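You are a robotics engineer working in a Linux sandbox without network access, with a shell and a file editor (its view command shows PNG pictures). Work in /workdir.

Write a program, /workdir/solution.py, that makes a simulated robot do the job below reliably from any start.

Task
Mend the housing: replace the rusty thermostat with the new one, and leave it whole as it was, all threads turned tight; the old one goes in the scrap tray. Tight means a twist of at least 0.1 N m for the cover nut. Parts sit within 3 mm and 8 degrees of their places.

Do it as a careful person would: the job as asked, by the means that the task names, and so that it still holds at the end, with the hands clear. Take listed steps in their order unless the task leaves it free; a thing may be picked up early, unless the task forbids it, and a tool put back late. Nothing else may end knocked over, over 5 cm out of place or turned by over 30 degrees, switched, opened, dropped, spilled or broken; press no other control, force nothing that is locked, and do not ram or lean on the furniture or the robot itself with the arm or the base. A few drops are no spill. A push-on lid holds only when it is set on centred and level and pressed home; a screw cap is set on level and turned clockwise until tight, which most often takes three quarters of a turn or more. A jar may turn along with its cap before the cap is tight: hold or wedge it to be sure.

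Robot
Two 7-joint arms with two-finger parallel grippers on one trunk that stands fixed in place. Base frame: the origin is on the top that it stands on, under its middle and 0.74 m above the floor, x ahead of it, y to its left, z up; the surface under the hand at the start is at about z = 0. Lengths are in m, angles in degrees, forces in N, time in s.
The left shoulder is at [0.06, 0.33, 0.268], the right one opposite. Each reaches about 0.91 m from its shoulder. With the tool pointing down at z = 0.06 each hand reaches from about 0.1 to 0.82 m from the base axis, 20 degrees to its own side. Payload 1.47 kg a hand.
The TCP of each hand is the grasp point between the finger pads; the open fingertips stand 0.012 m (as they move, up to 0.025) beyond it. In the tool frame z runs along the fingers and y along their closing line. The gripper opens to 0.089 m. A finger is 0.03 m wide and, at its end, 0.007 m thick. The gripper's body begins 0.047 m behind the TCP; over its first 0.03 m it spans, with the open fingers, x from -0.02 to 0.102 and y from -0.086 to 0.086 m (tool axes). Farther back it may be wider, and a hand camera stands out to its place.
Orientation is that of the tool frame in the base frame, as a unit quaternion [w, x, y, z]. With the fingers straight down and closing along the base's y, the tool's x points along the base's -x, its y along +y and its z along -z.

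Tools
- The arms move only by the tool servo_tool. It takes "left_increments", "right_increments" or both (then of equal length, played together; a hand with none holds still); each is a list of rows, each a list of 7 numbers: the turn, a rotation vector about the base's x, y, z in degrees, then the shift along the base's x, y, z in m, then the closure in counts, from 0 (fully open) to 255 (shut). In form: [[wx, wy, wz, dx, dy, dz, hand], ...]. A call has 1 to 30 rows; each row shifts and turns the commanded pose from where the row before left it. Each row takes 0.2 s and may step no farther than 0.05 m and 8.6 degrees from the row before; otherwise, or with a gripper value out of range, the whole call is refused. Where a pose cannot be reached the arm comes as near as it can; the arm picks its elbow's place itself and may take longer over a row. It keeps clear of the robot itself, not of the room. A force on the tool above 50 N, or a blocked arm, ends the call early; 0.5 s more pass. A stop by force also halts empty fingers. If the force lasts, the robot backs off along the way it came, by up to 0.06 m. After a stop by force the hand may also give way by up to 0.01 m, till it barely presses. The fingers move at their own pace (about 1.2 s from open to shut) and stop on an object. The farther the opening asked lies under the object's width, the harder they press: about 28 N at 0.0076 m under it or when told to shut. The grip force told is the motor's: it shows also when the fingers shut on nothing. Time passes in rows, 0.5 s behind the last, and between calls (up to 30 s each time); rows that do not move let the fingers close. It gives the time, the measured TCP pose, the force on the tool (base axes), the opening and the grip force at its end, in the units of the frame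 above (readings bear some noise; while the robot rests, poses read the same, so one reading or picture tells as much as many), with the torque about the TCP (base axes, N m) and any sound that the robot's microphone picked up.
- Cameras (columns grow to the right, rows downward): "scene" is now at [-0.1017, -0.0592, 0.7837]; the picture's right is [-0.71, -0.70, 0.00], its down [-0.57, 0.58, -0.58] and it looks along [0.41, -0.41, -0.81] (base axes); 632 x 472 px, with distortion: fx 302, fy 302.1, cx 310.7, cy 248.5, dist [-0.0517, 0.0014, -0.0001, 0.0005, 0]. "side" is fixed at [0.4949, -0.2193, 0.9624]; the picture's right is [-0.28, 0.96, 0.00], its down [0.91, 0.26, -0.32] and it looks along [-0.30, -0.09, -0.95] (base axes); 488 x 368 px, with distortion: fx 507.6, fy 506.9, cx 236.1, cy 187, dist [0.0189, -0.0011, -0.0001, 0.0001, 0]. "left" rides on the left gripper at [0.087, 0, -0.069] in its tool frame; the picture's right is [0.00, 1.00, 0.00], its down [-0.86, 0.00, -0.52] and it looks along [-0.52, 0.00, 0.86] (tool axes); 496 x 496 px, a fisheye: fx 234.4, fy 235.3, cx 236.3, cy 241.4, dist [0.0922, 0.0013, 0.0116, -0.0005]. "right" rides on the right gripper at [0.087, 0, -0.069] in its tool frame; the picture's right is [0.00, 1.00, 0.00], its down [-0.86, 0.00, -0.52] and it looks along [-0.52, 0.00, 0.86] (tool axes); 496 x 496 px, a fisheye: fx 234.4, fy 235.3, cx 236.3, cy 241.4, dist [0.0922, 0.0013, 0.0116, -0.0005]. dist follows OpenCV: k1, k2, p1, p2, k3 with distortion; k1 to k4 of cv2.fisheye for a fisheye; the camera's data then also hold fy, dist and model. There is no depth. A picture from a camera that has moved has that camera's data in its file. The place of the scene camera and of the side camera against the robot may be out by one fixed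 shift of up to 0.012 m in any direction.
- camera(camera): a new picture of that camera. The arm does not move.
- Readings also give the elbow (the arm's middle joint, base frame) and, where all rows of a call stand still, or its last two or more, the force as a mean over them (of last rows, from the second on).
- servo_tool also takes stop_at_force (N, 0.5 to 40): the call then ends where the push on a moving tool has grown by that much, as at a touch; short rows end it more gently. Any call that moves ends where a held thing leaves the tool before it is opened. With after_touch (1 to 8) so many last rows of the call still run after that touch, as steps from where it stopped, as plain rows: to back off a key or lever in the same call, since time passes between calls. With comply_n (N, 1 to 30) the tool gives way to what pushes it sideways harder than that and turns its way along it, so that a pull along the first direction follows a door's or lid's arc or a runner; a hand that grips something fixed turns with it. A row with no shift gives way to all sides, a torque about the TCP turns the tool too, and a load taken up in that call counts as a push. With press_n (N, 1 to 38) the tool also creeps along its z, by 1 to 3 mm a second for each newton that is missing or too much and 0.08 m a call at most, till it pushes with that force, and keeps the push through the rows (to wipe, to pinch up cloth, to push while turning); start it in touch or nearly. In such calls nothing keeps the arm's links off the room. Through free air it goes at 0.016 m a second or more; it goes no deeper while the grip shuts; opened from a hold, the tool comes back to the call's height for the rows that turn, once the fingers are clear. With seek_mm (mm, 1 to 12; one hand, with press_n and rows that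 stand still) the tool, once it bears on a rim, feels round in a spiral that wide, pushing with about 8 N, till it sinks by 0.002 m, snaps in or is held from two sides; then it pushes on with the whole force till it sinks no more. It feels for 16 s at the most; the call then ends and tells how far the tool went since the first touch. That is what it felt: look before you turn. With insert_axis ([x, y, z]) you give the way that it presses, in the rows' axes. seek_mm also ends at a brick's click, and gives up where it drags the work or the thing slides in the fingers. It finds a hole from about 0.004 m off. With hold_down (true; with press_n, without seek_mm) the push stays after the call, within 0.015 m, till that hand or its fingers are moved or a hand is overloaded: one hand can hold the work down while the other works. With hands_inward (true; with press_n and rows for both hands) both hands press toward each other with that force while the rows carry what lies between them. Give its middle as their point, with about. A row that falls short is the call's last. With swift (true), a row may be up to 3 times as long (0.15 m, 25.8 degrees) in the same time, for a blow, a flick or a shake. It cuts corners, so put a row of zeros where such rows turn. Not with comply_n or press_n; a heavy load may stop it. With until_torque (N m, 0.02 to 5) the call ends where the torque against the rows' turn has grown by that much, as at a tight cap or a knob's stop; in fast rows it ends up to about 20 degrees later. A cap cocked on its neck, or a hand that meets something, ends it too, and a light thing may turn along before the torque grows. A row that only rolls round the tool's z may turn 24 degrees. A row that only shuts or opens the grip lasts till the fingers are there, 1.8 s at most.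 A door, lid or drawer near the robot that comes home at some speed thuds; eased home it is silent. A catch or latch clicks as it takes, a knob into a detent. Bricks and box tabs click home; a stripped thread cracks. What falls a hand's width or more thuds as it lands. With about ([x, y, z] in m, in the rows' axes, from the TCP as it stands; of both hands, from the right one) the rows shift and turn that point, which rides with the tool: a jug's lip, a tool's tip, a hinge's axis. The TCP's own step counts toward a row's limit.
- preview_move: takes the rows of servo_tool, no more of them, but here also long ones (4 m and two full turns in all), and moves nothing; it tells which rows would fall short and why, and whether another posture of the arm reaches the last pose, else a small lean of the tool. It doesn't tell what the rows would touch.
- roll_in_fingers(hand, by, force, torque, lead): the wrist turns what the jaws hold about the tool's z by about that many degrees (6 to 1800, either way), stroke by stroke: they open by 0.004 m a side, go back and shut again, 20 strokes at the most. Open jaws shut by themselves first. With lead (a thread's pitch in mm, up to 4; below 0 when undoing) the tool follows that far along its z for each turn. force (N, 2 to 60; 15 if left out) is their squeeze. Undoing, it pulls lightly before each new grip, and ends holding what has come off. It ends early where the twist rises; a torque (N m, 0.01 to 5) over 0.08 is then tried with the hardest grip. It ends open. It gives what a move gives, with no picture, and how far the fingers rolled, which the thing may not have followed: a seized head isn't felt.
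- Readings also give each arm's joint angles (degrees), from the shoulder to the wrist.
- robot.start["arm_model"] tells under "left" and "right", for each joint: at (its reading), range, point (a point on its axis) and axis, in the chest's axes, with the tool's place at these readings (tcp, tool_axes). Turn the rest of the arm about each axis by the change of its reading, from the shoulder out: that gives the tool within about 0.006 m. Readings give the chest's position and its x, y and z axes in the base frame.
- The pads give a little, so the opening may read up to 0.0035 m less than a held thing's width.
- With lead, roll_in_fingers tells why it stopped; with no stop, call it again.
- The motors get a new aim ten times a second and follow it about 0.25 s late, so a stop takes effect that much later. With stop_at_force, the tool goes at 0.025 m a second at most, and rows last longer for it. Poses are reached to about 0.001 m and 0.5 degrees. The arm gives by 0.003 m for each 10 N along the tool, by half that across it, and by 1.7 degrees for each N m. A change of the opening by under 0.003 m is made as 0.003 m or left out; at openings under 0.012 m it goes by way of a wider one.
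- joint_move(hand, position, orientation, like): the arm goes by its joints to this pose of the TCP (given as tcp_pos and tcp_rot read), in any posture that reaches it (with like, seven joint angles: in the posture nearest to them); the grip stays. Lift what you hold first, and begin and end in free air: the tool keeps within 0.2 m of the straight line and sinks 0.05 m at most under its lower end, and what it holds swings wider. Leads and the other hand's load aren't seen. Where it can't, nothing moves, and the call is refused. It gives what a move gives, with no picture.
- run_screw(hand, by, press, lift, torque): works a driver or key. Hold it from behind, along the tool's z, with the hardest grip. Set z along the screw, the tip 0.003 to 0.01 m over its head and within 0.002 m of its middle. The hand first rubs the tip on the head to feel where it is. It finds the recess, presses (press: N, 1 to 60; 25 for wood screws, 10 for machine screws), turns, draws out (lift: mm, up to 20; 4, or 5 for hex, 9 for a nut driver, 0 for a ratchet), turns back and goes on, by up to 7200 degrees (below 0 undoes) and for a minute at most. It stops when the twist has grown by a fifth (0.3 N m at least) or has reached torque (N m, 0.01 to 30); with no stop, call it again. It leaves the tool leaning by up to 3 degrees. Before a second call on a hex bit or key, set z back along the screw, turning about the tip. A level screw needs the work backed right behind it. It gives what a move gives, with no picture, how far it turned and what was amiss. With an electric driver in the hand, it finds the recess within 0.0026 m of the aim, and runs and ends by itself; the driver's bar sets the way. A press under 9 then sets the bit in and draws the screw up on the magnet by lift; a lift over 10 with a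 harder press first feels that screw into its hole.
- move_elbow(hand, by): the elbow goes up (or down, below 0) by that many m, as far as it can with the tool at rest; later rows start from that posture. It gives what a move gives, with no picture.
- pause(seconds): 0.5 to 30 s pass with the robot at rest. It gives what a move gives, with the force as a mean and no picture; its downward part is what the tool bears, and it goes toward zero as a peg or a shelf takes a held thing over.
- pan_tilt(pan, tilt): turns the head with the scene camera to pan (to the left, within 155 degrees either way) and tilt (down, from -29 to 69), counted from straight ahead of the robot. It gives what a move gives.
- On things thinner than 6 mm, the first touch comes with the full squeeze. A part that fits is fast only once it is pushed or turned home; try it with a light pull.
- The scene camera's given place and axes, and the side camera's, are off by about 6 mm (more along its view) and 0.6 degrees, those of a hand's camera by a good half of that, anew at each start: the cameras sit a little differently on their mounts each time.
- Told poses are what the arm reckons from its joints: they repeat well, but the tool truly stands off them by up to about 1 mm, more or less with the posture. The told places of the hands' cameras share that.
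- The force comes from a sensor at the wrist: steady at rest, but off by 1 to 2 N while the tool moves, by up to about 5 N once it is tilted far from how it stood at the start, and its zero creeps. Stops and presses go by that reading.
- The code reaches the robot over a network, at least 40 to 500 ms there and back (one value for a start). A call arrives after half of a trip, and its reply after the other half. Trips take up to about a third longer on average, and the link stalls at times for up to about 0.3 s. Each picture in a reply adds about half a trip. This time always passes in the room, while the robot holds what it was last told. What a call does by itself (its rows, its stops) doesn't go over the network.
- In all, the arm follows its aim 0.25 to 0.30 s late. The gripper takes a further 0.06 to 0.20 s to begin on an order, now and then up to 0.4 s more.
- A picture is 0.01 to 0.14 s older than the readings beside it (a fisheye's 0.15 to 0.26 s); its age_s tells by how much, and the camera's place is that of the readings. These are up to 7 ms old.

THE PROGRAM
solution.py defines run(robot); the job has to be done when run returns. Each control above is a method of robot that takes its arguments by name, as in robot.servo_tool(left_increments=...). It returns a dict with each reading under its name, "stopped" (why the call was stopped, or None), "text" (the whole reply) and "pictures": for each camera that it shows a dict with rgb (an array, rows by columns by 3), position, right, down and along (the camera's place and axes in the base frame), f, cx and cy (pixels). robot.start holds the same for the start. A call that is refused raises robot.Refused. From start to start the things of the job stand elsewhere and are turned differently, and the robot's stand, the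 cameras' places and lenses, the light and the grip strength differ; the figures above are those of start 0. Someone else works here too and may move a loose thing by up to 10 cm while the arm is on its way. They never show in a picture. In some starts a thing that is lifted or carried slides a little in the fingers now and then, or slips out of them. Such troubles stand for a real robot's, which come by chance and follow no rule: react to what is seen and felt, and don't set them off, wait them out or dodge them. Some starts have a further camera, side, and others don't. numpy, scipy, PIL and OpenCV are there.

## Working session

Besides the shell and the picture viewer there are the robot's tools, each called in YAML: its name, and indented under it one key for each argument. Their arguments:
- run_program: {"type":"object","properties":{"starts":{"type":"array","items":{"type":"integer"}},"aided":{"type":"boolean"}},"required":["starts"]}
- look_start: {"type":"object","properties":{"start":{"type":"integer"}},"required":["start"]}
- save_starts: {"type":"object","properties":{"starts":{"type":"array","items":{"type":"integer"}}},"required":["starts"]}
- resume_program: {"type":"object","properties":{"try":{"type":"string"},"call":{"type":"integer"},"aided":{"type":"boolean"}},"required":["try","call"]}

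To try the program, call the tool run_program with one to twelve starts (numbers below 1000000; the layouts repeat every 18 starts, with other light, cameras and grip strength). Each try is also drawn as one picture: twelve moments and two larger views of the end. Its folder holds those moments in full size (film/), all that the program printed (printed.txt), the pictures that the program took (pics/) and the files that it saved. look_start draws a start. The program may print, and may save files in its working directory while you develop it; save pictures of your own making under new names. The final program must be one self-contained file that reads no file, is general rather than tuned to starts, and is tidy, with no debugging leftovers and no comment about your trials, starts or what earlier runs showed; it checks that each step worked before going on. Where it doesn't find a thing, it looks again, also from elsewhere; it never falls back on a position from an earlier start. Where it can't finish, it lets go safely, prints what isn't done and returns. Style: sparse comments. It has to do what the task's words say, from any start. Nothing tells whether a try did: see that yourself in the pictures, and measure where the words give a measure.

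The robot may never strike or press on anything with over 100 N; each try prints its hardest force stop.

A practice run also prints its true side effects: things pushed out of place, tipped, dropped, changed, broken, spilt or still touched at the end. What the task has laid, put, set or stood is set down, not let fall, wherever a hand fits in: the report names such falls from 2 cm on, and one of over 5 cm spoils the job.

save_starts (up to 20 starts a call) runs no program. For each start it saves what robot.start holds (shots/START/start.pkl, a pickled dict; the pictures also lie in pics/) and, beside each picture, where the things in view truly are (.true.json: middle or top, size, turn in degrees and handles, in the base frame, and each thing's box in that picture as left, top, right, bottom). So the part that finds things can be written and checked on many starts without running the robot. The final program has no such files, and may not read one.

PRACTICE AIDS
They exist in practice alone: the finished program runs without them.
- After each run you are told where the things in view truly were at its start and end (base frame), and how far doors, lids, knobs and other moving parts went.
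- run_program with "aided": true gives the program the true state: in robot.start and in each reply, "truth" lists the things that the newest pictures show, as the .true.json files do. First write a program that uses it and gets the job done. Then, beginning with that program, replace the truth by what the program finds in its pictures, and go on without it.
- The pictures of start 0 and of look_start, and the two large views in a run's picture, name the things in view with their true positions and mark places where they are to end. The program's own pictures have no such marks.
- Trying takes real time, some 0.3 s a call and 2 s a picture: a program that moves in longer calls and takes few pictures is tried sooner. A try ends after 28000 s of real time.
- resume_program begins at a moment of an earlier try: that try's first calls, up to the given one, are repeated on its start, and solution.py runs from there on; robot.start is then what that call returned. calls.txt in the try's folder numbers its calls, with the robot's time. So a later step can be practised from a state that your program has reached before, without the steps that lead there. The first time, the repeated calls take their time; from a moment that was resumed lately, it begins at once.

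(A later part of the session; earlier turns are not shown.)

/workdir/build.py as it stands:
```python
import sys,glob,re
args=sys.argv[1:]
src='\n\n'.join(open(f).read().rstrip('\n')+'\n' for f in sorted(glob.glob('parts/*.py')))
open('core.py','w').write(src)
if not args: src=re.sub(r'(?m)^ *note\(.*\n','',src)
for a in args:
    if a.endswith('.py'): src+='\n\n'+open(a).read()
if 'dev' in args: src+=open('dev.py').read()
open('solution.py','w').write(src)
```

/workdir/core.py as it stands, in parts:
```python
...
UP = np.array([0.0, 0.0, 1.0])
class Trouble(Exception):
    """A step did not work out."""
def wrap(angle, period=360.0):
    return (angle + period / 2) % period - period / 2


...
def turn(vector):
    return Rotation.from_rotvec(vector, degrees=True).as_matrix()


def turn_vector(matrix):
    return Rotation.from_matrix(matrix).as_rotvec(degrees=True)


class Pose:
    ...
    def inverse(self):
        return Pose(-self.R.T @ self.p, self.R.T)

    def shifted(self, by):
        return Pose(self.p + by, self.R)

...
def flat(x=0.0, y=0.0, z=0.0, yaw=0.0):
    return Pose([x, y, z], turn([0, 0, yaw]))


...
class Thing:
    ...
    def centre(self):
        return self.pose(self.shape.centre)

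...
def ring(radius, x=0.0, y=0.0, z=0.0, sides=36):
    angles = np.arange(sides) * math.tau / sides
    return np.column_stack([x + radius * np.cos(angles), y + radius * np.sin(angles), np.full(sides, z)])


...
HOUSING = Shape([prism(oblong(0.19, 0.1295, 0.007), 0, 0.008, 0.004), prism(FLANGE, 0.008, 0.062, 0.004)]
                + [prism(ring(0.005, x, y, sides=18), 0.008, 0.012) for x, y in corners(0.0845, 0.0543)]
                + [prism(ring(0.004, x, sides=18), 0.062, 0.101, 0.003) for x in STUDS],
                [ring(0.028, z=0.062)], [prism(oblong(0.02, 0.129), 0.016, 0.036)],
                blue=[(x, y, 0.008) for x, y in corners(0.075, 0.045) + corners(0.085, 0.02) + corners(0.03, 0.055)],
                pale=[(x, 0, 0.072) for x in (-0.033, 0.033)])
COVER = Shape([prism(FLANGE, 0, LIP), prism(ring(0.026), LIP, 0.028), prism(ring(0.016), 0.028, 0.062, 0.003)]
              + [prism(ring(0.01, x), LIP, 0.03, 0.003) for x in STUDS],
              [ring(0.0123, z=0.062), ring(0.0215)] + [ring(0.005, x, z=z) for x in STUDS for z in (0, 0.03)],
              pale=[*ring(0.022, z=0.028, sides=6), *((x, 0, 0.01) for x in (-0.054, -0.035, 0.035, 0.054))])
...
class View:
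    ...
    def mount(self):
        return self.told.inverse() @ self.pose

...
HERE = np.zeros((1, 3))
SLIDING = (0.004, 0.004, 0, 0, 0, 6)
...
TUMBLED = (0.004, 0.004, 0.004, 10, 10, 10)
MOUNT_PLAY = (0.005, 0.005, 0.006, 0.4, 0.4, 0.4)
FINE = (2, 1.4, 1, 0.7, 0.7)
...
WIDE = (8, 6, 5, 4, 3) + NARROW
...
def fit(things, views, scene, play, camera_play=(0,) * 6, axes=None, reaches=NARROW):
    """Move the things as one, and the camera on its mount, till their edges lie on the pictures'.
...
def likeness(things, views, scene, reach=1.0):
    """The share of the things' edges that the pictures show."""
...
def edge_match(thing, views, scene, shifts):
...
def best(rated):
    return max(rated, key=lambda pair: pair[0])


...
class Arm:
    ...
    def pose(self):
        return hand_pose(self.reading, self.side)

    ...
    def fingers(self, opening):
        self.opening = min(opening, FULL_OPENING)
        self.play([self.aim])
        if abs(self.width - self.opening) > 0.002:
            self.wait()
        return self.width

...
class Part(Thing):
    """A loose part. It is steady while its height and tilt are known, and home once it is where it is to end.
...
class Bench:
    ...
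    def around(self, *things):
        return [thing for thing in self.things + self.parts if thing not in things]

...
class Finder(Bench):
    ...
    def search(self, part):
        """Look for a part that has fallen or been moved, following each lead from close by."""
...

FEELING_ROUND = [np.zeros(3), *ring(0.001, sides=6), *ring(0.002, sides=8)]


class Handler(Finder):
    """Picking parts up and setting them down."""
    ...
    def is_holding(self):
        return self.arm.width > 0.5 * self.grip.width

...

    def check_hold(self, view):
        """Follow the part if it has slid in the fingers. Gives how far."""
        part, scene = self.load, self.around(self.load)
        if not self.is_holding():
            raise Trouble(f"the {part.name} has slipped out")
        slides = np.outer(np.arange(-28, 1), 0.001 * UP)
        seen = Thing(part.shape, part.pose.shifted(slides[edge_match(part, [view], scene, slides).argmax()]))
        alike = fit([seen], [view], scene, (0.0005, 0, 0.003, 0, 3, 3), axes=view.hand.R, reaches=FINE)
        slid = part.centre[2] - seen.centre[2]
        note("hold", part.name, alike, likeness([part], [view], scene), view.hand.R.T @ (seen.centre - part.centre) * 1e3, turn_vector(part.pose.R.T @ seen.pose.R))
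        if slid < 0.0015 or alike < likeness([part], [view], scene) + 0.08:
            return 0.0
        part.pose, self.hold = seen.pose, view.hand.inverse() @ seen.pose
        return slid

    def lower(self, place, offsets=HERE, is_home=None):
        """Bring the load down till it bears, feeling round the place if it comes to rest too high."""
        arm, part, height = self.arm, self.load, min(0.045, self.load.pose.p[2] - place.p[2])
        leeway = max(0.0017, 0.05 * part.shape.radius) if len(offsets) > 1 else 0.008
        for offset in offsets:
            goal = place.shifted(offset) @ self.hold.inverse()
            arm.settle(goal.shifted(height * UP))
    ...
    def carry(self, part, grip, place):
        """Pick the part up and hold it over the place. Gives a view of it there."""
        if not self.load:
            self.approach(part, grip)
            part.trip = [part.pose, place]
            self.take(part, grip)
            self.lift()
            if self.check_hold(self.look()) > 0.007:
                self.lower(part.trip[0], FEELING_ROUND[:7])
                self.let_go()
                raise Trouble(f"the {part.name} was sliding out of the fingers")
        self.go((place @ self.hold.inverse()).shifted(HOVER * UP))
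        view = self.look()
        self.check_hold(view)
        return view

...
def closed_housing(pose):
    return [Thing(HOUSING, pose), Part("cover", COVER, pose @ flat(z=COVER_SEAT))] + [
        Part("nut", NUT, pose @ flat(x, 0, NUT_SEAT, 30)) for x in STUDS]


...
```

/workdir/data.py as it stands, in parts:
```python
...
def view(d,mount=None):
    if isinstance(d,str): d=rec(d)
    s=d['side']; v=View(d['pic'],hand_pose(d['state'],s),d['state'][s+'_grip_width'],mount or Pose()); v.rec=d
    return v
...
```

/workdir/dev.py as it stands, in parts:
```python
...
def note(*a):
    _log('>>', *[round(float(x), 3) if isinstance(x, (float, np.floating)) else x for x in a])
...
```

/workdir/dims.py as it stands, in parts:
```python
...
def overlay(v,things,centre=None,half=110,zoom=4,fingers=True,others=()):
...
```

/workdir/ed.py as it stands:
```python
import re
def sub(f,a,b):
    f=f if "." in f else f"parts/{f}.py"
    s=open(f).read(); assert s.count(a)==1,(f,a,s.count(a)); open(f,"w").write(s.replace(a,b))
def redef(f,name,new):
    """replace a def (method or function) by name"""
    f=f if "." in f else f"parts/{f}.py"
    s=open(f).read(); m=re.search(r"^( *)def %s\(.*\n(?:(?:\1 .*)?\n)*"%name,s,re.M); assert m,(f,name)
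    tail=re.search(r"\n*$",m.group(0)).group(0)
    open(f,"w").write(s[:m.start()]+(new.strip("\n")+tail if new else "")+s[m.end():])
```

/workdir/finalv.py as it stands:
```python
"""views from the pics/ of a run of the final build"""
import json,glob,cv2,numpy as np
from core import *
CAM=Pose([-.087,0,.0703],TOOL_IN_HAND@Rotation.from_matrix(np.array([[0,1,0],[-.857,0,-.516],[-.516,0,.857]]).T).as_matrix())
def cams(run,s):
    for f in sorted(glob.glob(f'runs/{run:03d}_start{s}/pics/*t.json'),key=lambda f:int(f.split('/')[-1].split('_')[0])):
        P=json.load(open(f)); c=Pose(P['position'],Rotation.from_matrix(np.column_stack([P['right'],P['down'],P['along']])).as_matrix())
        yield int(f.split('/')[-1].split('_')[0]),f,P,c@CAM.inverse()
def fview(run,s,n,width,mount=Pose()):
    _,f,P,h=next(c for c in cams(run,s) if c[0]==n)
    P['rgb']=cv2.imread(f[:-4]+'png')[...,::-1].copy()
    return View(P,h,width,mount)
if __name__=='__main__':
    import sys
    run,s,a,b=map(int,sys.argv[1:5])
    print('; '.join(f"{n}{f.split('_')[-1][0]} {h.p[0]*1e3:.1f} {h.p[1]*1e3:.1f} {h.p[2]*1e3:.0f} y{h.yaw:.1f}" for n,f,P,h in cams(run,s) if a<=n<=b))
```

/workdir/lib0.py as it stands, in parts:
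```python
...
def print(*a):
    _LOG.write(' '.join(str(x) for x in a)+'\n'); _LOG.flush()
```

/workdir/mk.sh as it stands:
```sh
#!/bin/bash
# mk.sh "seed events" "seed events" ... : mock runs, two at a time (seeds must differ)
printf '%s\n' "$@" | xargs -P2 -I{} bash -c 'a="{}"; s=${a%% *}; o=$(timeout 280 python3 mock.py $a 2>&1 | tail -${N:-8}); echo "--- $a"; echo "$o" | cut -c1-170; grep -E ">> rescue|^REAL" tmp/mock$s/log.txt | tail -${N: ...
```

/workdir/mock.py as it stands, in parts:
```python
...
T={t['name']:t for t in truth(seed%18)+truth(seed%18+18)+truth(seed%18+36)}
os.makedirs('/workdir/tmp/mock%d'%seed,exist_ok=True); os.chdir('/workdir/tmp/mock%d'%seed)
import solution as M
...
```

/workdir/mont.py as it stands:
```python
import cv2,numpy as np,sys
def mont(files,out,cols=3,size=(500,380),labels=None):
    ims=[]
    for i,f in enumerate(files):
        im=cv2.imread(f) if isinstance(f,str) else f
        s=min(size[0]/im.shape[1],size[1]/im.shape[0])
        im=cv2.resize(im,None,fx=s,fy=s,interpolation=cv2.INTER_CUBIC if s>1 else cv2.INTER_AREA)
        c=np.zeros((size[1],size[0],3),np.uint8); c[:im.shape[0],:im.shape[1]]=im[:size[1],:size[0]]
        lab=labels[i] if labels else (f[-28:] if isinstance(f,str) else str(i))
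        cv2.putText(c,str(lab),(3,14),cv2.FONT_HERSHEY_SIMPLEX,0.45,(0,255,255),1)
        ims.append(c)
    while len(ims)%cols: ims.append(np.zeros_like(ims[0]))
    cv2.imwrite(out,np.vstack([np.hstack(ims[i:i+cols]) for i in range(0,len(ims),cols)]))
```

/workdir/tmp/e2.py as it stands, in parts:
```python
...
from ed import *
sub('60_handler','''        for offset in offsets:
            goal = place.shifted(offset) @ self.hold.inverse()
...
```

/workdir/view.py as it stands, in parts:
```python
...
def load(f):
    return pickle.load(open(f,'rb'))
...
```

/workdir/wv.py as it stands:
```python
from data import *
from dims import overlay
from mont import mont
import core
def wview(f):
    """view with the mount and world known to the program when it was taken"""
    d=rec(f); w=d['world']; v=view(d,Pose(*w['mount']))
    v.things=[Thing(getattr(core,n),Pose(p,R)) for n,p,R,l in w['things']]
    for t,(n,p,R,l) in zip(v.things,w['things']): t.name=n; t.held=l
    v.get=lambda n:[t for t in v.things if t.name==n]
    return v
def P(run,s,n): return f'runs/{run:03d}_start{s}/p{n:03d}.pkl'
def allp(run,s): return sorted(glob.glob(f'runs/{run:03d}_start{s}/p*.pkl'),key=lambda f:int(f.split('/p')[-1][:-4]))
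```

```bash
cd /workdir && cat > tmp/cv1.py <<'EOF'
import sys; sys.path.insert(0,'/workdir')
from finalv import *
from dims import overlay
from mont import mont
np.set_printoptions(precision=2,suppress=True)
def calib(run,s,H):
    ns=[n for n,f,P,h in cams(run,s) if 'right' in f and abs(h.p[2]-.16)<.004 and n<80][:3]
    vs=[fview(run,s,n,.0888) for n in ns]; th=closed_housing(H)
    for _ in range(2): a=fit(th,vs,[],SLIDING,MOUNT_PLAY,reaches=WIDE)
    print('calib',ns,round(a,2),th[0].pose.p*1e3,round(th[0].pose.yaw,2),vs[0].mount.p*1e3,turn_vector(vs[0].mount.R))
    return vs[0].mount,th[0]
if __name__=='__main__':
  for s,H,ns in ((266,flat(.21,-.17,0,90),[458,468,472,480,486,491,497,513,538,561,593,601,605,610,616,622,646,695,728,735,739,745,753]),(260,flat(.26,-.02,0,90),[404,412,417,422,427,432,460,503,535,543,547])):
    m,ho=calib(33,s,H)
    for n in ns:
        op=n in(458,593,728,404,535)
        v=fview(33,s,n,.043 if op else .032,m)
        c=Thing(COVER,v.hand@flat(z=-.0543-(.05 if op else 0),yaw=240))
        if op: c.pose=flat(*c.pose.p[:2],0,c.pose.yaw)
        h=Thing(HOUSING,ho.pose)
        R=[]
        for y in (-6,-3,0,3,6):
            t=Thing(COVER,c.pose@flat(yaw=y))
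            R.append((fit([t],[v],[h],SLIDING if op else (.001,.001,.003,0,3,5),axes=v.hand.R),t))
        a,c=best(R); rel=v.hand.inverse()@c.pose
        b=fit([h],[v],[c],SLIDING) if v.hand.p[2]>.15 else 0
        print(n,'open' if op else 'held',f'a {a:.2f} in hand yaw {wrap(rel.yaw-240):.2f} tilt {rel.tilt:.1f}',rel.p*1e3,f'| abs yaw {c.pose.yaw:.2f}',(f'housing a {b:.2f} yaw {h.pose.yaw:.2f} off {(c.pose.p-h.pose.p)*1e3}' if b else ''))
EOF
python3 tmp/cv1.py; grep -n "def overlay" -A14 dims.py
```

```text
calib [77] 0.63 [ 209.02 -169.52   -0.  ] 89.72 [-0.09  0.36  3.83] [-0.13  0.13  0.08]
458 open a 0.51 in hand yaw -0.47 tilt 0.4 [  -1.39   -0.34 -105.15] | abs yaw 89.31 
468 held a 0.59 in hand yaw -0.01 tilt 0.4 [ -0.49  -0.28 -54.75] | abs yaw 89.21 
472 held a 0.56 in hand yaw 2.59 tilt 3.7 [ -0.82  -0.3  -57.62] | abs yaw 91.83 housing a 0.70 yaw 89.74 off [  0.75  -0.09 110.09]
480 held a 0.56 in hand yaw 2.57 tilt 4.1 [ -1.05  -0.34 -57.55] | abs yaw 92.31 housing a 0.71 yaw 89.76 off [  0.43   0.51 105.32]
486 held a 0.55 in hand yaw 2.63 tilt 2.6 [  0.11  -0.23 -57.78] | abs yaw 91.87 housing a 0.69 yaw 89.65 off [  1.25   0.04 104.26]
491 held a 0.56 in hand yaw 2.66 tilt 3.3 [ -0.32  -0.26 -57.73] | abs yaw 92.38 housing a 0.69 yaw 89.82 off [  0.43   0.88 104.83]
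497 held a 0.58 in hand yaw 2.79 tilt 4.0 [ -0.77  -0.35 -57.63] | abs yaw 92.52 housing a 0.71 yaw 89.67 off [ -0.56   1.38 104.91]
513 held a 0.55 in hand yaw 2.80 tilt 3.4 [ -0.39  -0.38 -57.57] | abs yaw 92.55 housing a 0.70 yaw 89.64 off [  1.12  -0.59 105.35]
538 held a 0.56 in hand yaw 3.38 tilt 4.2 [ -0.93  -0.33 -57.35] | abs yaw 93.10 housing a 0.71 yaw 89.69 off [ -0.66   1.96 105.59]
561 held a 0.56 in hand yaw 3.54 tilt 3.2 [ -0.23  -0.26 -57.35] | abs yaw 92.76 housing a 0.68 yaw 89.70 off [  1.47  -1.05 104.73]
593 open a 0.65 in hand yaw 0.87 tilt 0.1 [  -0.64   -0.16 -105.55] | abs yaw 64.74 
601 held a 0.68 in hand yaw 0.44 tilt 0.4 [ -0.99  -0.27 -54.23] | abs yaw 64.81 
605 held a 0.57 in hand yaw 3.26 tilt 3.6 [ -1.19  -0.32 -57.23] | abs yaw 92.68 housing a 0.72 yaw 89.71 off [  0.52   0.46 109.58]
610 held a 0.57 in hand yaw 3.31 tilt 3.7 [ -1.27  -0.29 -57.21] | abs yaw 92.72 housing a 0.71 yaw 89.65 off [  0.57   0.46 105.29]
616 held a 0.55 in hand yaw 3.22 tilt 3.4 [ -1.06  -0.27 -57.17] | abs yaw 93.14 housing a 0.70 yaw 89.70 off [  2.2    0.2  104.66]
622 held a 0.57 in hand yaw 3.39 tilt 3.8 [ -1.26  -0.33 -57.19] | abs yaw 92.81 housing a 0.70 yaw 89.75 off [  0.64   1.35 105.44]
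646 held a 0.55 in hand yaw 3.68 tilt 3.8 [ -1.21  -0.36 -57.15] | abs yaw 93.61 housing a 0.69 yaw 89.69 off [  0.96  -0.51 104.98]
695 held a 0.56 in hand yaw 4.96 tilt 3.4 [ -1.05  -0.38 -56.76] | abs yaw 94.64 housing a 0.69 yaw 89.70 off [  1.34  -0.72 105.8 ]
728 open a 0.62 in hand yaw -0.34 tilt 0.2 [  -1.94   -0.16 -105.58] | abs yaw 39.35 
735 held a 0.60 in hand yaw 0.00 tilt 0.3 [ -1.06  -0.25 -55.06] | abs yaw 39.15 
739 held a 0.57 in hand yaw 3.91 tilt 3.6 [ -1.26  -0.25 -57.67] | abs yaw 93.23 housing a 0.71 yaw 89.75 off [  0.91   1.08 110.25]
745 held a 0.55 in hand yaw 4.15 tilt 3.9 [ -1.46  -0.27 -57.46] | abs yaw 93.70 housing a 0.71 yaw 89.77 off [  0.38   0.39 105.3 ]
753 held a 0.57 in hand yaw 4.25 tilt 3.7 [ -1.22  -0.28 -57.75] | abs yaw 93.79 housing a 0.71 yaw 89.67 off [  1.29   0.65 105.06]
calib [36, 41, 46] 0.67 [260.77 -20.37   0.  ] 89.87 [-1.74 -0.3   4.94] [-0.35 -0.08 -0.07]
404 open a 0.71 in hand yaw -0.57 tilt 0.3 [  -1.9    -0.37 -105.52] | abs yaw 90.22 
412 held a 0.74 in hand yaw 0.29 tilt 0.1 [  0.12  -0.11 -54.13] | abs yaw 90.55 
417 held a 0.60 in hand yaw 3.25 tilt 3.7 [ -0.58  -0.08 -57.35] | abs yaw 93.39 housing a 0.75 yaw 89.81 off [  0.41   0.18 108.8 ]
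422 held a 0.58 in hand yaw 3.33 tilt 3.2 [ -0.18   0.09 -57.34] | abs yaw 93.00 housing a 0.78 yaw 89.93 off [  0.17  -0.59 105.89]
427 held a 0.57 in hand yaw 3.21 tilt 2.9 [  0.15   0.   -57.57] | abs yaw 92.88 housing a 0.77 yaw 89.91 off [  1.74  -0.74 104.79]
432 held a 0.59 in hand yaw 3.46 tilt 2.7 [  0.14   0.2  -57.26] | abs yaw 93.54 housing a 0.76 yaw 89.82 off [  0.96   0.77 105.3 ]
460 held a 0.60 in hand yaw 3.97 tilt 3.4 [ -0.26  -0.07 -57.24] | abs yaw 93.86 housing a 0.76 yaw 89.74 off [  0.47  -0.87 105.61]
503 held a 0.59 in hand yaw 4.42 tilt 3.1 [  0.05  -0.09 -57.06] | abs yaw 94.42 housing a 0.77 yaw 89.90 off [  2.01  -1.27 105.31]
535 open a 0.70 in hand yaw 0.07 tilt 0.3 [  -1.08   -0.14 -105.47] | abs yaw 65.21 
543 held a 0.71 in hand yaw 0.00 tilt 0.2 [ -0.13  -0.07 -54.2 ] | abs yaw 65.08 
547 held a 0.68 in hand yaw 0.26 tilt 0.3 [ -0.34  -0.03 -54.13] | abs yaw 90.27 housing a 0.78 yaw 89.85 off [ -0.03   0.19 113.08]
25:def overlay(v,things,centre=None,half=110,zoom=4,fingers=True,others=()):
26-    c=v.project(things[0].pose.p+[0,0,.03] if centre is None else np.array(centre))
27-    M=np.array([[-zoom,0,zoom*(half+c[0])],[0,-zoom,zoom*(half+c[1])]],float)
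28-    im=cv2.warpAffine(v.picture['rgb'],M,(int(2*half*zoom),)*2,flags=cv2.INTER_CUBIC)[...,::-1].copy()
29-    for t in list(things)+([v.fingers] if fingers else []):
30-        P,_=t.outline(v.pose.p)
31-        P=P[v.sees(P,list(things)+list(others))]
32-        for u in v.project(P)@M[:,:2].T+M[:,2]:
33-            cv2.circle(im,(int(u[0]*4),int(u[1]*4)),4,(255,0,255) if t is v.fingers else (0,255,0),-1,cv2.LINE_AA,2)
34-    return im
```

```bash
cd /workdir; cat > tmp/cv2.py <<'EOF'
import sys; sys.path.insert(0,'/workdir'); sys.path.insert(0,'/workdir/tmp')
from cv1 import *
ims=[]
for s,H,ns in ((266,flat(.21,-.17,0,90),[468,472,601,605,739]),(260,flat(.26,-.02,0,90),[412,417,547])):
    m,ho=calib(33,s,H)
    for n in ns:
        v=fview(33,s,n,.032,m)
        c=Thing(COVER,v.hand@flat(z=-.0543,yaw=240)); R=[]
        for y,p,r,z in itertools.product((-4,0,4),(-4,0,4),(-3,0,3),(0,-.004)):
            t=Thing(COVER,v.hand@Pose([0,0,z],turn([r,p,y]))@flat(z=-.0543,yaw=240))
            R.append((fit([t],[v],[ho],(.002,.002,.003,3,3,5),axes=v.hand.R),t))
        a,t=best(R); d=v.hand.inverse()@t.pose@flat(z=-.0543,yaw=240).inverse()
        slides = np.outer(np.arange(-28, 1), 0.001 * UP)
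        seen = Thing(COVER, c.pose.shifted(slides[edge_match(c, [v], [ho], slides).argmax()]))
        al = fit([seen], [v], [ho], (0.0005, 0, 0.003, 0, 3, 3), axes=v.hand.R, reaches=FINE); e=v.hand.inverse()@seen.pose@flat(z=-.0543,yaw=240).inverse()
        print(n,f'nominal {likeness([c],[v],[ho]):.2f} full {a:.2f}',d.p*1e3,turn_vector(d.R),f'| prog {al:.2f}',e.p*1e3,turn_vector(e.R))
        if n in(605,417): ims+=[overlay(v,[c],half=110,zoom=2.5),overlay(v,[t],centre=c.pose.p+[0,0,.03],half=110,zoom=2.5)]
cv2.imwrite('tmp/o1.png',np.vstack([np.hstack(ims[:2]),np.hstack(ims[2:])]))
EOF
python3 tmp/cv2.py
```

```text
Traceback (most recent call last):
  File "/workdir/tmp/cv2.py", line 2, in <module>
    from cv1 import *
  File "/workdir/tmp/cv1.py", line 2, in <module>
    from finalv import *
  File "/workdir/finalv.py", line 2, in <module>
    import json,glob,cv2,numpy as np
  File "/workdir/tmp/cv2.py", line 4, in <module>
    for s,H,ns in ((266,flat(.21,-.17,0,90),[468,472,601,605,739]),(260,flat(.26,-.02,0,90),[412,417,547])):
                        ^^^^
NameError: name 'flat' is not defined. Did you mean: 'float'?
```

View /workdir/tmp/o1.png

```text
The path /workdir/tmp/o1.png does not exist. Please provide a valid path.
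```

```bash
cd /workdir && mv tmp/cv2.py tmp/slid2.py && rm -rf tmp/__pycache__ && python3 tmp/slid2.py
```

```text
calib [77] 0.63 [ 209.02 -169.52   -0.  ] 89.72 [-0.09  0.36  3.83] [-0.13  0.13  0.08]
468 nominal 0.44 full 0.59 [-0.86 -0.37 -0.47] [ 0.19 -0.41  0.1 ] | prog 0.56 [-0.62 -0.   -0.66] [-0.   -0.33  0.34]
472 nominal 0.37 full 0.63 [-0.6  -0.22 -2.2 ] [-0.01 -0.49  3.39] | prog 0.60 [-0.68 -0.   -2.08] [-0.   -0.09  2.2 ]
601 nominal 0.43 full 0.68 [-1.34 -0.32  0.05] [ 0.13 -0.38  0.51] | prog 0.66 [-1.16  0.   -0.04] [-0.   -0.31  0.39]
605 nominal 0.35 full 0.63 [-1.34 -0.2  -1.63] [ 0.06 -0.34  3.54] | prog 0.59 [-1.17  0.01 -1.75] [ 0.   -0.38  2.56]
739 nominal 0.34 full 0.64 [-1.35 -0.19 -2.11] [-0.01 -0.15  4.21] | prog 0.57 [-1.17 -0.01 -2.2 ] [ 0.01 -0.34  2.81]
calib [36, 41, 46] 0.67 [260.77 -20.37   0.  ] 89.87 [-1.74 -0.3   4.94] [-0.35 -0.08 -0.07]
412 nominal 0.72 full 0.75 [ 0.01 -0.07  0.17] [-0.09 -0.12  0.25] | prog 0.74 [ 0.01 -0.    0.18] [-0.   -0.13  0.24]
417 nominal 0.37 full 0.68 [-0.22 -0.03 -2.22] [ 0.04 -0.03  3.85] | prog 0.52 [-0.26  0.01 -2.17] [ 0.   -0.28  0.04]
547 nominal 0.65 full 0.70 [-0.33 -0.11 -0.04] [ 0.28 -0.28  0.59] | prog 0.68 [-0.38  0.   -0.  ] [-0.   -0.29  0.58]
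```

View /workdir/tmp/o1.png

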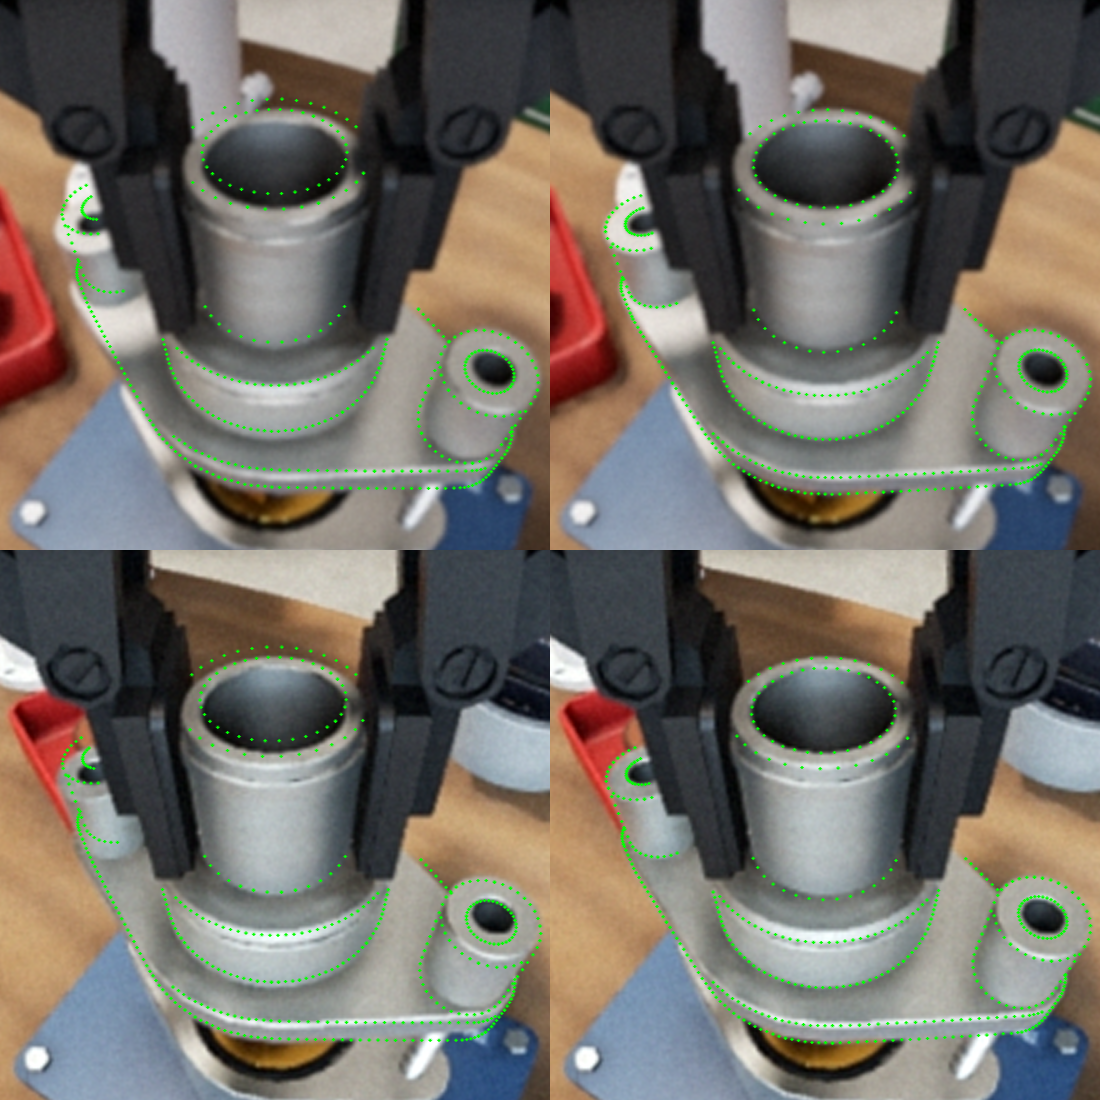

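```bash
cd /workdir; cat > tmp/holds.py <<'EOF'
import glob,re,sys
for f in sorted(sum([glob.glob(f'runs/{int(r):03d}_start*/log.txt') for r in sys.argv[1:]],[])):
    step='';H=[];L=[];done=False
    for l in open(f):
        if l.startswith('>> STEP'): step=l[8:]; H=[];L=[]
        if 'cover back' not in step: continue
        if l.startswith('>> hold cover') and not L: H.append(re.sub(' +',' ',l[14:].strip()))
        if l.startswith('>> lower cover'): L.append(re.search(r'\[.*?\]',l).group(0))
        if l.startswith('>> seated cover'): print(f[14:17],len(L),H[-1],'|',re.sub(' +',' ',L[-1]) if len(L)>1 else '','seated',re.sub(' +',' ',l[16:].strip()))
EOF
python3 tmp/holds.py 28 30 32 | sort -k2,2n | sed 's/\[ /[/g' | awk 'NR%3==0 || $2>1'
```

```text
207 1 0.678 0.637 [0.08 -0. 0.41] [0.18 0.1 -0.12] |  seated [0.44 -0.26 0. ] 0.048
210 1 0.729 0.661 [-0.3 -0. 0.77] [0.12 0.07 0.24] |  seated [-0.06 -0.07 0. ] 0.393
213 1 0.643 0.637 [-0.2 -0. 0.24] [-0.06 0.04 -0.24] |  seated [-0.15 -0.28 0. ] -0.388
217 1 0.742 0.648 [-0.33 -0. 1.04] [0.52 0.3 -0.13] |  seated [0.36 -0.36 0. ] 0.089
220 1 0.68 0.643 [-0.4 -0. 0.73] [0.37 0.21 0.19] |  seated [0.26 -0.09 0. ] -0.046
225 1 0.685 0.681 [-0.25 -0. 0.22] [0.14 0.08 -0.2 ] |  seated [-0.02 0.03 0. ] 0.594
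240 1 0.669 0.655 [-0.08 0. 0.32] [0.17 0.1 -0.11] |  seated [0.2 -0.02 0. ] 0.646
246 1 0.651 0.618 [-0.33 0. 0.67] [0.2 0.12 0.18] |  seated [0.41 -0.3 0. ] -0.018
249 1 0.68 0.593 [-0.03 0. 0.54] [-0.22 0.13 -0.16] |  seated [-0.09 -0.29 0. ] -0.302
241 2 0.7 0.689 [-0.16 0. 0.39] [0.15 0.09 0.16] | [1. 0. 0.] seated [-0.16 -0.48 0. ] 0.248
244 4 0.691 0.636 [-0.88 0. 0.84] [0.2 0.12 0.14] | [-0.5 0.87 0. ] seated [0.39 0.47 0. ] 0.408
204 5 0.673 0.661 [-0.28 -0. 0.48] [0.28 0.16 -0.06] | [-1. 0. 0.] seated [0.13 0.35 0. ] 0.541
216 5 0.699 0.627 [-0.77 0. 0.44] [0.23 -0. 0.14] | [-1. 0. 0.] seated [0.3 0.1 0. ] -0.617
230 6 0.706 0.617 [-0.13 0. -0.26] [0.08 0.04 1.67] | [-0.5 -0.87 0. ] seated [-0.97 0.54 0. ] 0.437
232 6 0.646 0.602 [-0.43 -0. 0.39] [-0.43 -0.25 -0.3 ] | [-0.5 -0.87 0. ] seated [-0.51 -0.17 0. ] 0.292
242 6 0.675 0.622 [-0.72 -0. 0.85] [0.1 0.06 0.32] | [-0.5 -0.87 0. ] seated [-0.34 0.46 0. ] -0.362
```

```bash
cd /workdir && cat > tmp/e3.py <<'EOF'
import sys; sys.path.insert(0,'/workdir')
from ed import *
redef('60_handler','check_hold','''
    def check_hold(self, view):
        """Follow the part if it has slid or turned in the fingers. Gives how far it has slid."""
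        def rate(yaw):
            thing = Thing(part.shape, start @ flat(yaw=yaw))
            return fit([thing], [view], scene, IN_FINGERS, axes=view.hand.R, reaches=FINE * 2), thing

        part, scene = self.load, self.around(self.load)
        if not self.is_holding():
            raise Trouble(f"the {part.name} has slipped out")
        slides = np.outer(np.arange(-28, 1), 0.001 * UP)
        start = part.pose.shifted(slides[edge_match(part, [view], scene, slides).argmax()])
        alike, seen = best(map(rate, range(-9, 10, 3) if part.shape is COVER else [0]))
        slid = part.centre[2] - seen.centre[2]
        swung = part.shape.radius * np.radians(np.linalg.norm(turn_vector(part.pose.R.T @ seen.pose.R)))
        note("hold", part.name, alike, likeness([part], [view], scene), view.hand.R.T @ (seen.centre - part.centre) * 1e3, turn_vector(part.pose.R.T @ seen.pose.R))
        if slid < 0.0015 and swung < 0.0012 or alike < likeness([part], [view], scene) + 0.08:
            return 0.0
        part.pose, self.hold = seen.pose, view.hand.inverse() @ seen.pose
        return slid
''')
sub('20_fit','''MOUNT_PLAY =''','''IN_FINGERS = (0.0005, 0, 0.003, 0, 3, 3)
MOUNT_PLAY =''')
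EOF
python3 tmp/e3.py && python3 build.py dev && cat > tmp/hold3.py <<'EOF'
import sys; sys.path.insert(0,'/workdir'); sys.path.insert(0,'/workdir/tmp')
from cv1 import *
import wv, core, time
out=[]
core.note=lambda *a:out.append(a)
def test(v,part,scene):
    h=Handler.__new__(Handler); h.load=part; h.things=scene; h.parts=[part]; h.is_holding=lambda:True; h.hold=None
    h.check_hold(v); return h.hold is not None, out[-1]
fmt=lambda o:f'{o[1]} {o[2]:.2f} {o[3]:.2f} {o[4]} {o[5]}'
for s,H,ns in ((266,flat(.21,-.17,0,90),[472,605,739]),(260,flat(.26,-.02,0,90),[412,417])):
    m,ho=calib(33,s,H)
    for n in ns:
        v=fview(33,s,n,.032,m); t=time.process_time()
        ok,o=test(v,Part('cover',COVER,v.hand@flat(z=-.0543,yaw=240)),[ho]); print(n,ok,fmt(o),round(time.process_time()-t,2))
tot={}
for s in (230,240,241,242,243,244,245,246,247,248,249,252):
    for f in wv.allp(32,s):
        d=wv.pickle.load(open(f,'rb'))
        if not any(t[3] for t in d['world']['things']): continue
        v=wv.wview(f); p=next(t for t in v.things if t.held)
        ok,o=test(v,Part(p.name,p.shape,p.pose),[t for t in v.things if t is not p]); tot.setdefault(p.name,[]).append(np.linalg.norm(o[5]))
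        if ok and not (s==230 and 718<int(f[-7:-4])<820): print(s,f[-7:-4],fmt(o))
print({k:(len(v),np.percentile(v,[50,90,100]).round(1)) for k,v in tot.items()})
EOF
python3 tmp/hold3.py
```

```text
calib [77] 0.63 [ 209.02 -169.52   -0.  ] 89.72 [-0.09  0.36  3.83] [-0.13  0.13  0.08]
472 True cover 0.62 0.37 [-0.47 -0.   -2.19] [0.18 0.09 3.42] 0.39
605 True cover 0.62 0.35 [-1.16  0.01 -1.64] [0.31 0.19 3.53] 0.38
739 True cover 0.62 0.34 [-0.93 -0.01 -2.37] [0.18 0.09 4.79] 0.4
calib [36, 41, 46] 0.67 [260.77 -20.37   0.  ] 89.87 [-1.74 -0.3   4.94] [-0.35 -0.08 -0.07]
412 False cover 0.74 0.72 [ 0.09 -0.    0.15] [0.1  0.06 0.28] 0.32
417 True cover 0.68 0.37 [-0.19  0.01 -2.21] [0.06 0.03 3.99] 0.35
230 280 COVER 0.58 0.29 [ 0.02 -0.   -1.82] [-0.2   0.12  1.74]
230 357 NEW 0.74 0.41 [-2.09 -0.01 -4.3 ] [ 0.17  3.65 -0.42]
230 667 NEW 0.74 0.45 [-0.03 -0.02 -5.88] [ 0.01 -0.03 -0.86]
230 710 COVER 0.67 0.50 [-0.53  0.   -0.65] [0.52 0.3  1.17]
230 718 COVER 0.68 0.52 [-0.46 -0.   -0.49] [ 2.5   1.45 -0.02]
230 823 COVER 0.72 0.45 [ 0.99 -0.    0.09] [1.14 0.54 0.27]
230 858 COVER 0.74 0.57 [-0.07  0.   -0.63] [0.08 0.05 2.05]
230 862 COVER 0.71 0.62 [-0.12  0.   -0.27] [0.09 0.05 1.74]
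230 867 COVER 0.72 0.57 [-0.02  0.   -0.85] [0.24 0.11 1.98]
230 872 COVER 0.70 0.56 [ 0.21  0.   -0.5 ] [2.2  1.19 0.77]
230 879 COVER 0.73 0.57 [ 0.06 -0.   -0.22] [ 1.72  1.07 -0.21]
242 375 COVER 0.72 0.29 [-0.51 -0.02 -3.38] [0.55 0.32 0.28]
243 256 COVER 0.66 0.32 [ 0.29 -0.01 -4.22] [0.03 0.01 4.49]
243 382 OLD 0.70 0.34 [-0.35  0.   -4.17] [ 0.28 -1.58 -1.38]
246 353 OLD 0.69 0.53 [ 1.56 -0.   -0.15] [1.76 1.77 0.05]
246 451 OLD 0.71 0.55 [-0.07 -0.   -1.77] [ 0.01 -1.22 -0.92]
249 213 NUT 0.63 0.34 [ 0.09 -0.   -1.86] [-0.01 -2.19  1.01]
{'NUT': (74, array([1.5, 3.2, 5.4])), 'COVER': (80, array([0.5, 2. , 4.5])), 'OLD': (28, array([1. , 1.9, 2.5])), 'NEW': (29, array([1. , 1.6, 3.7]))}
```

```bash
cd /workdir && cat > tmp/e4.py <<'EOF'
import sys; sys.path.insert(0,'/workdir')
from ed import *
sub('60_handler','''FEELING_ROUND = [np.zeros(3), *ring(0.001, sides=6), *ring(0.002, sides=8)]
''','''FEELING_NEAR = [*HERE, *HERE, *ring(0.001, sides=6)]
FEELING_ROUND = [*FEELING_NEAR, *ring(0.002, sides=8)]
''')
sub('60_handler','FEELING_ROUND[:7]','FEELING_NEAR')
sub('70_job','FEELING_ROUND[:7]','FEELING_NEAR')
EOF
python3 tmp/e4.py && python3 build.py dev && N=2 ./mk.sh "5" "14"
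```

```text
--- 14
The thermostat is replaced and the housing is closed tight.
MOCK 14 [] OK t 862
REAL 37 CPU 37 MB 337
--- 5
The thermostat is replaced and the housing is closed tight.
MOCK 5 [] OK t 783
REAL 38 CPU 36 MB 287
```

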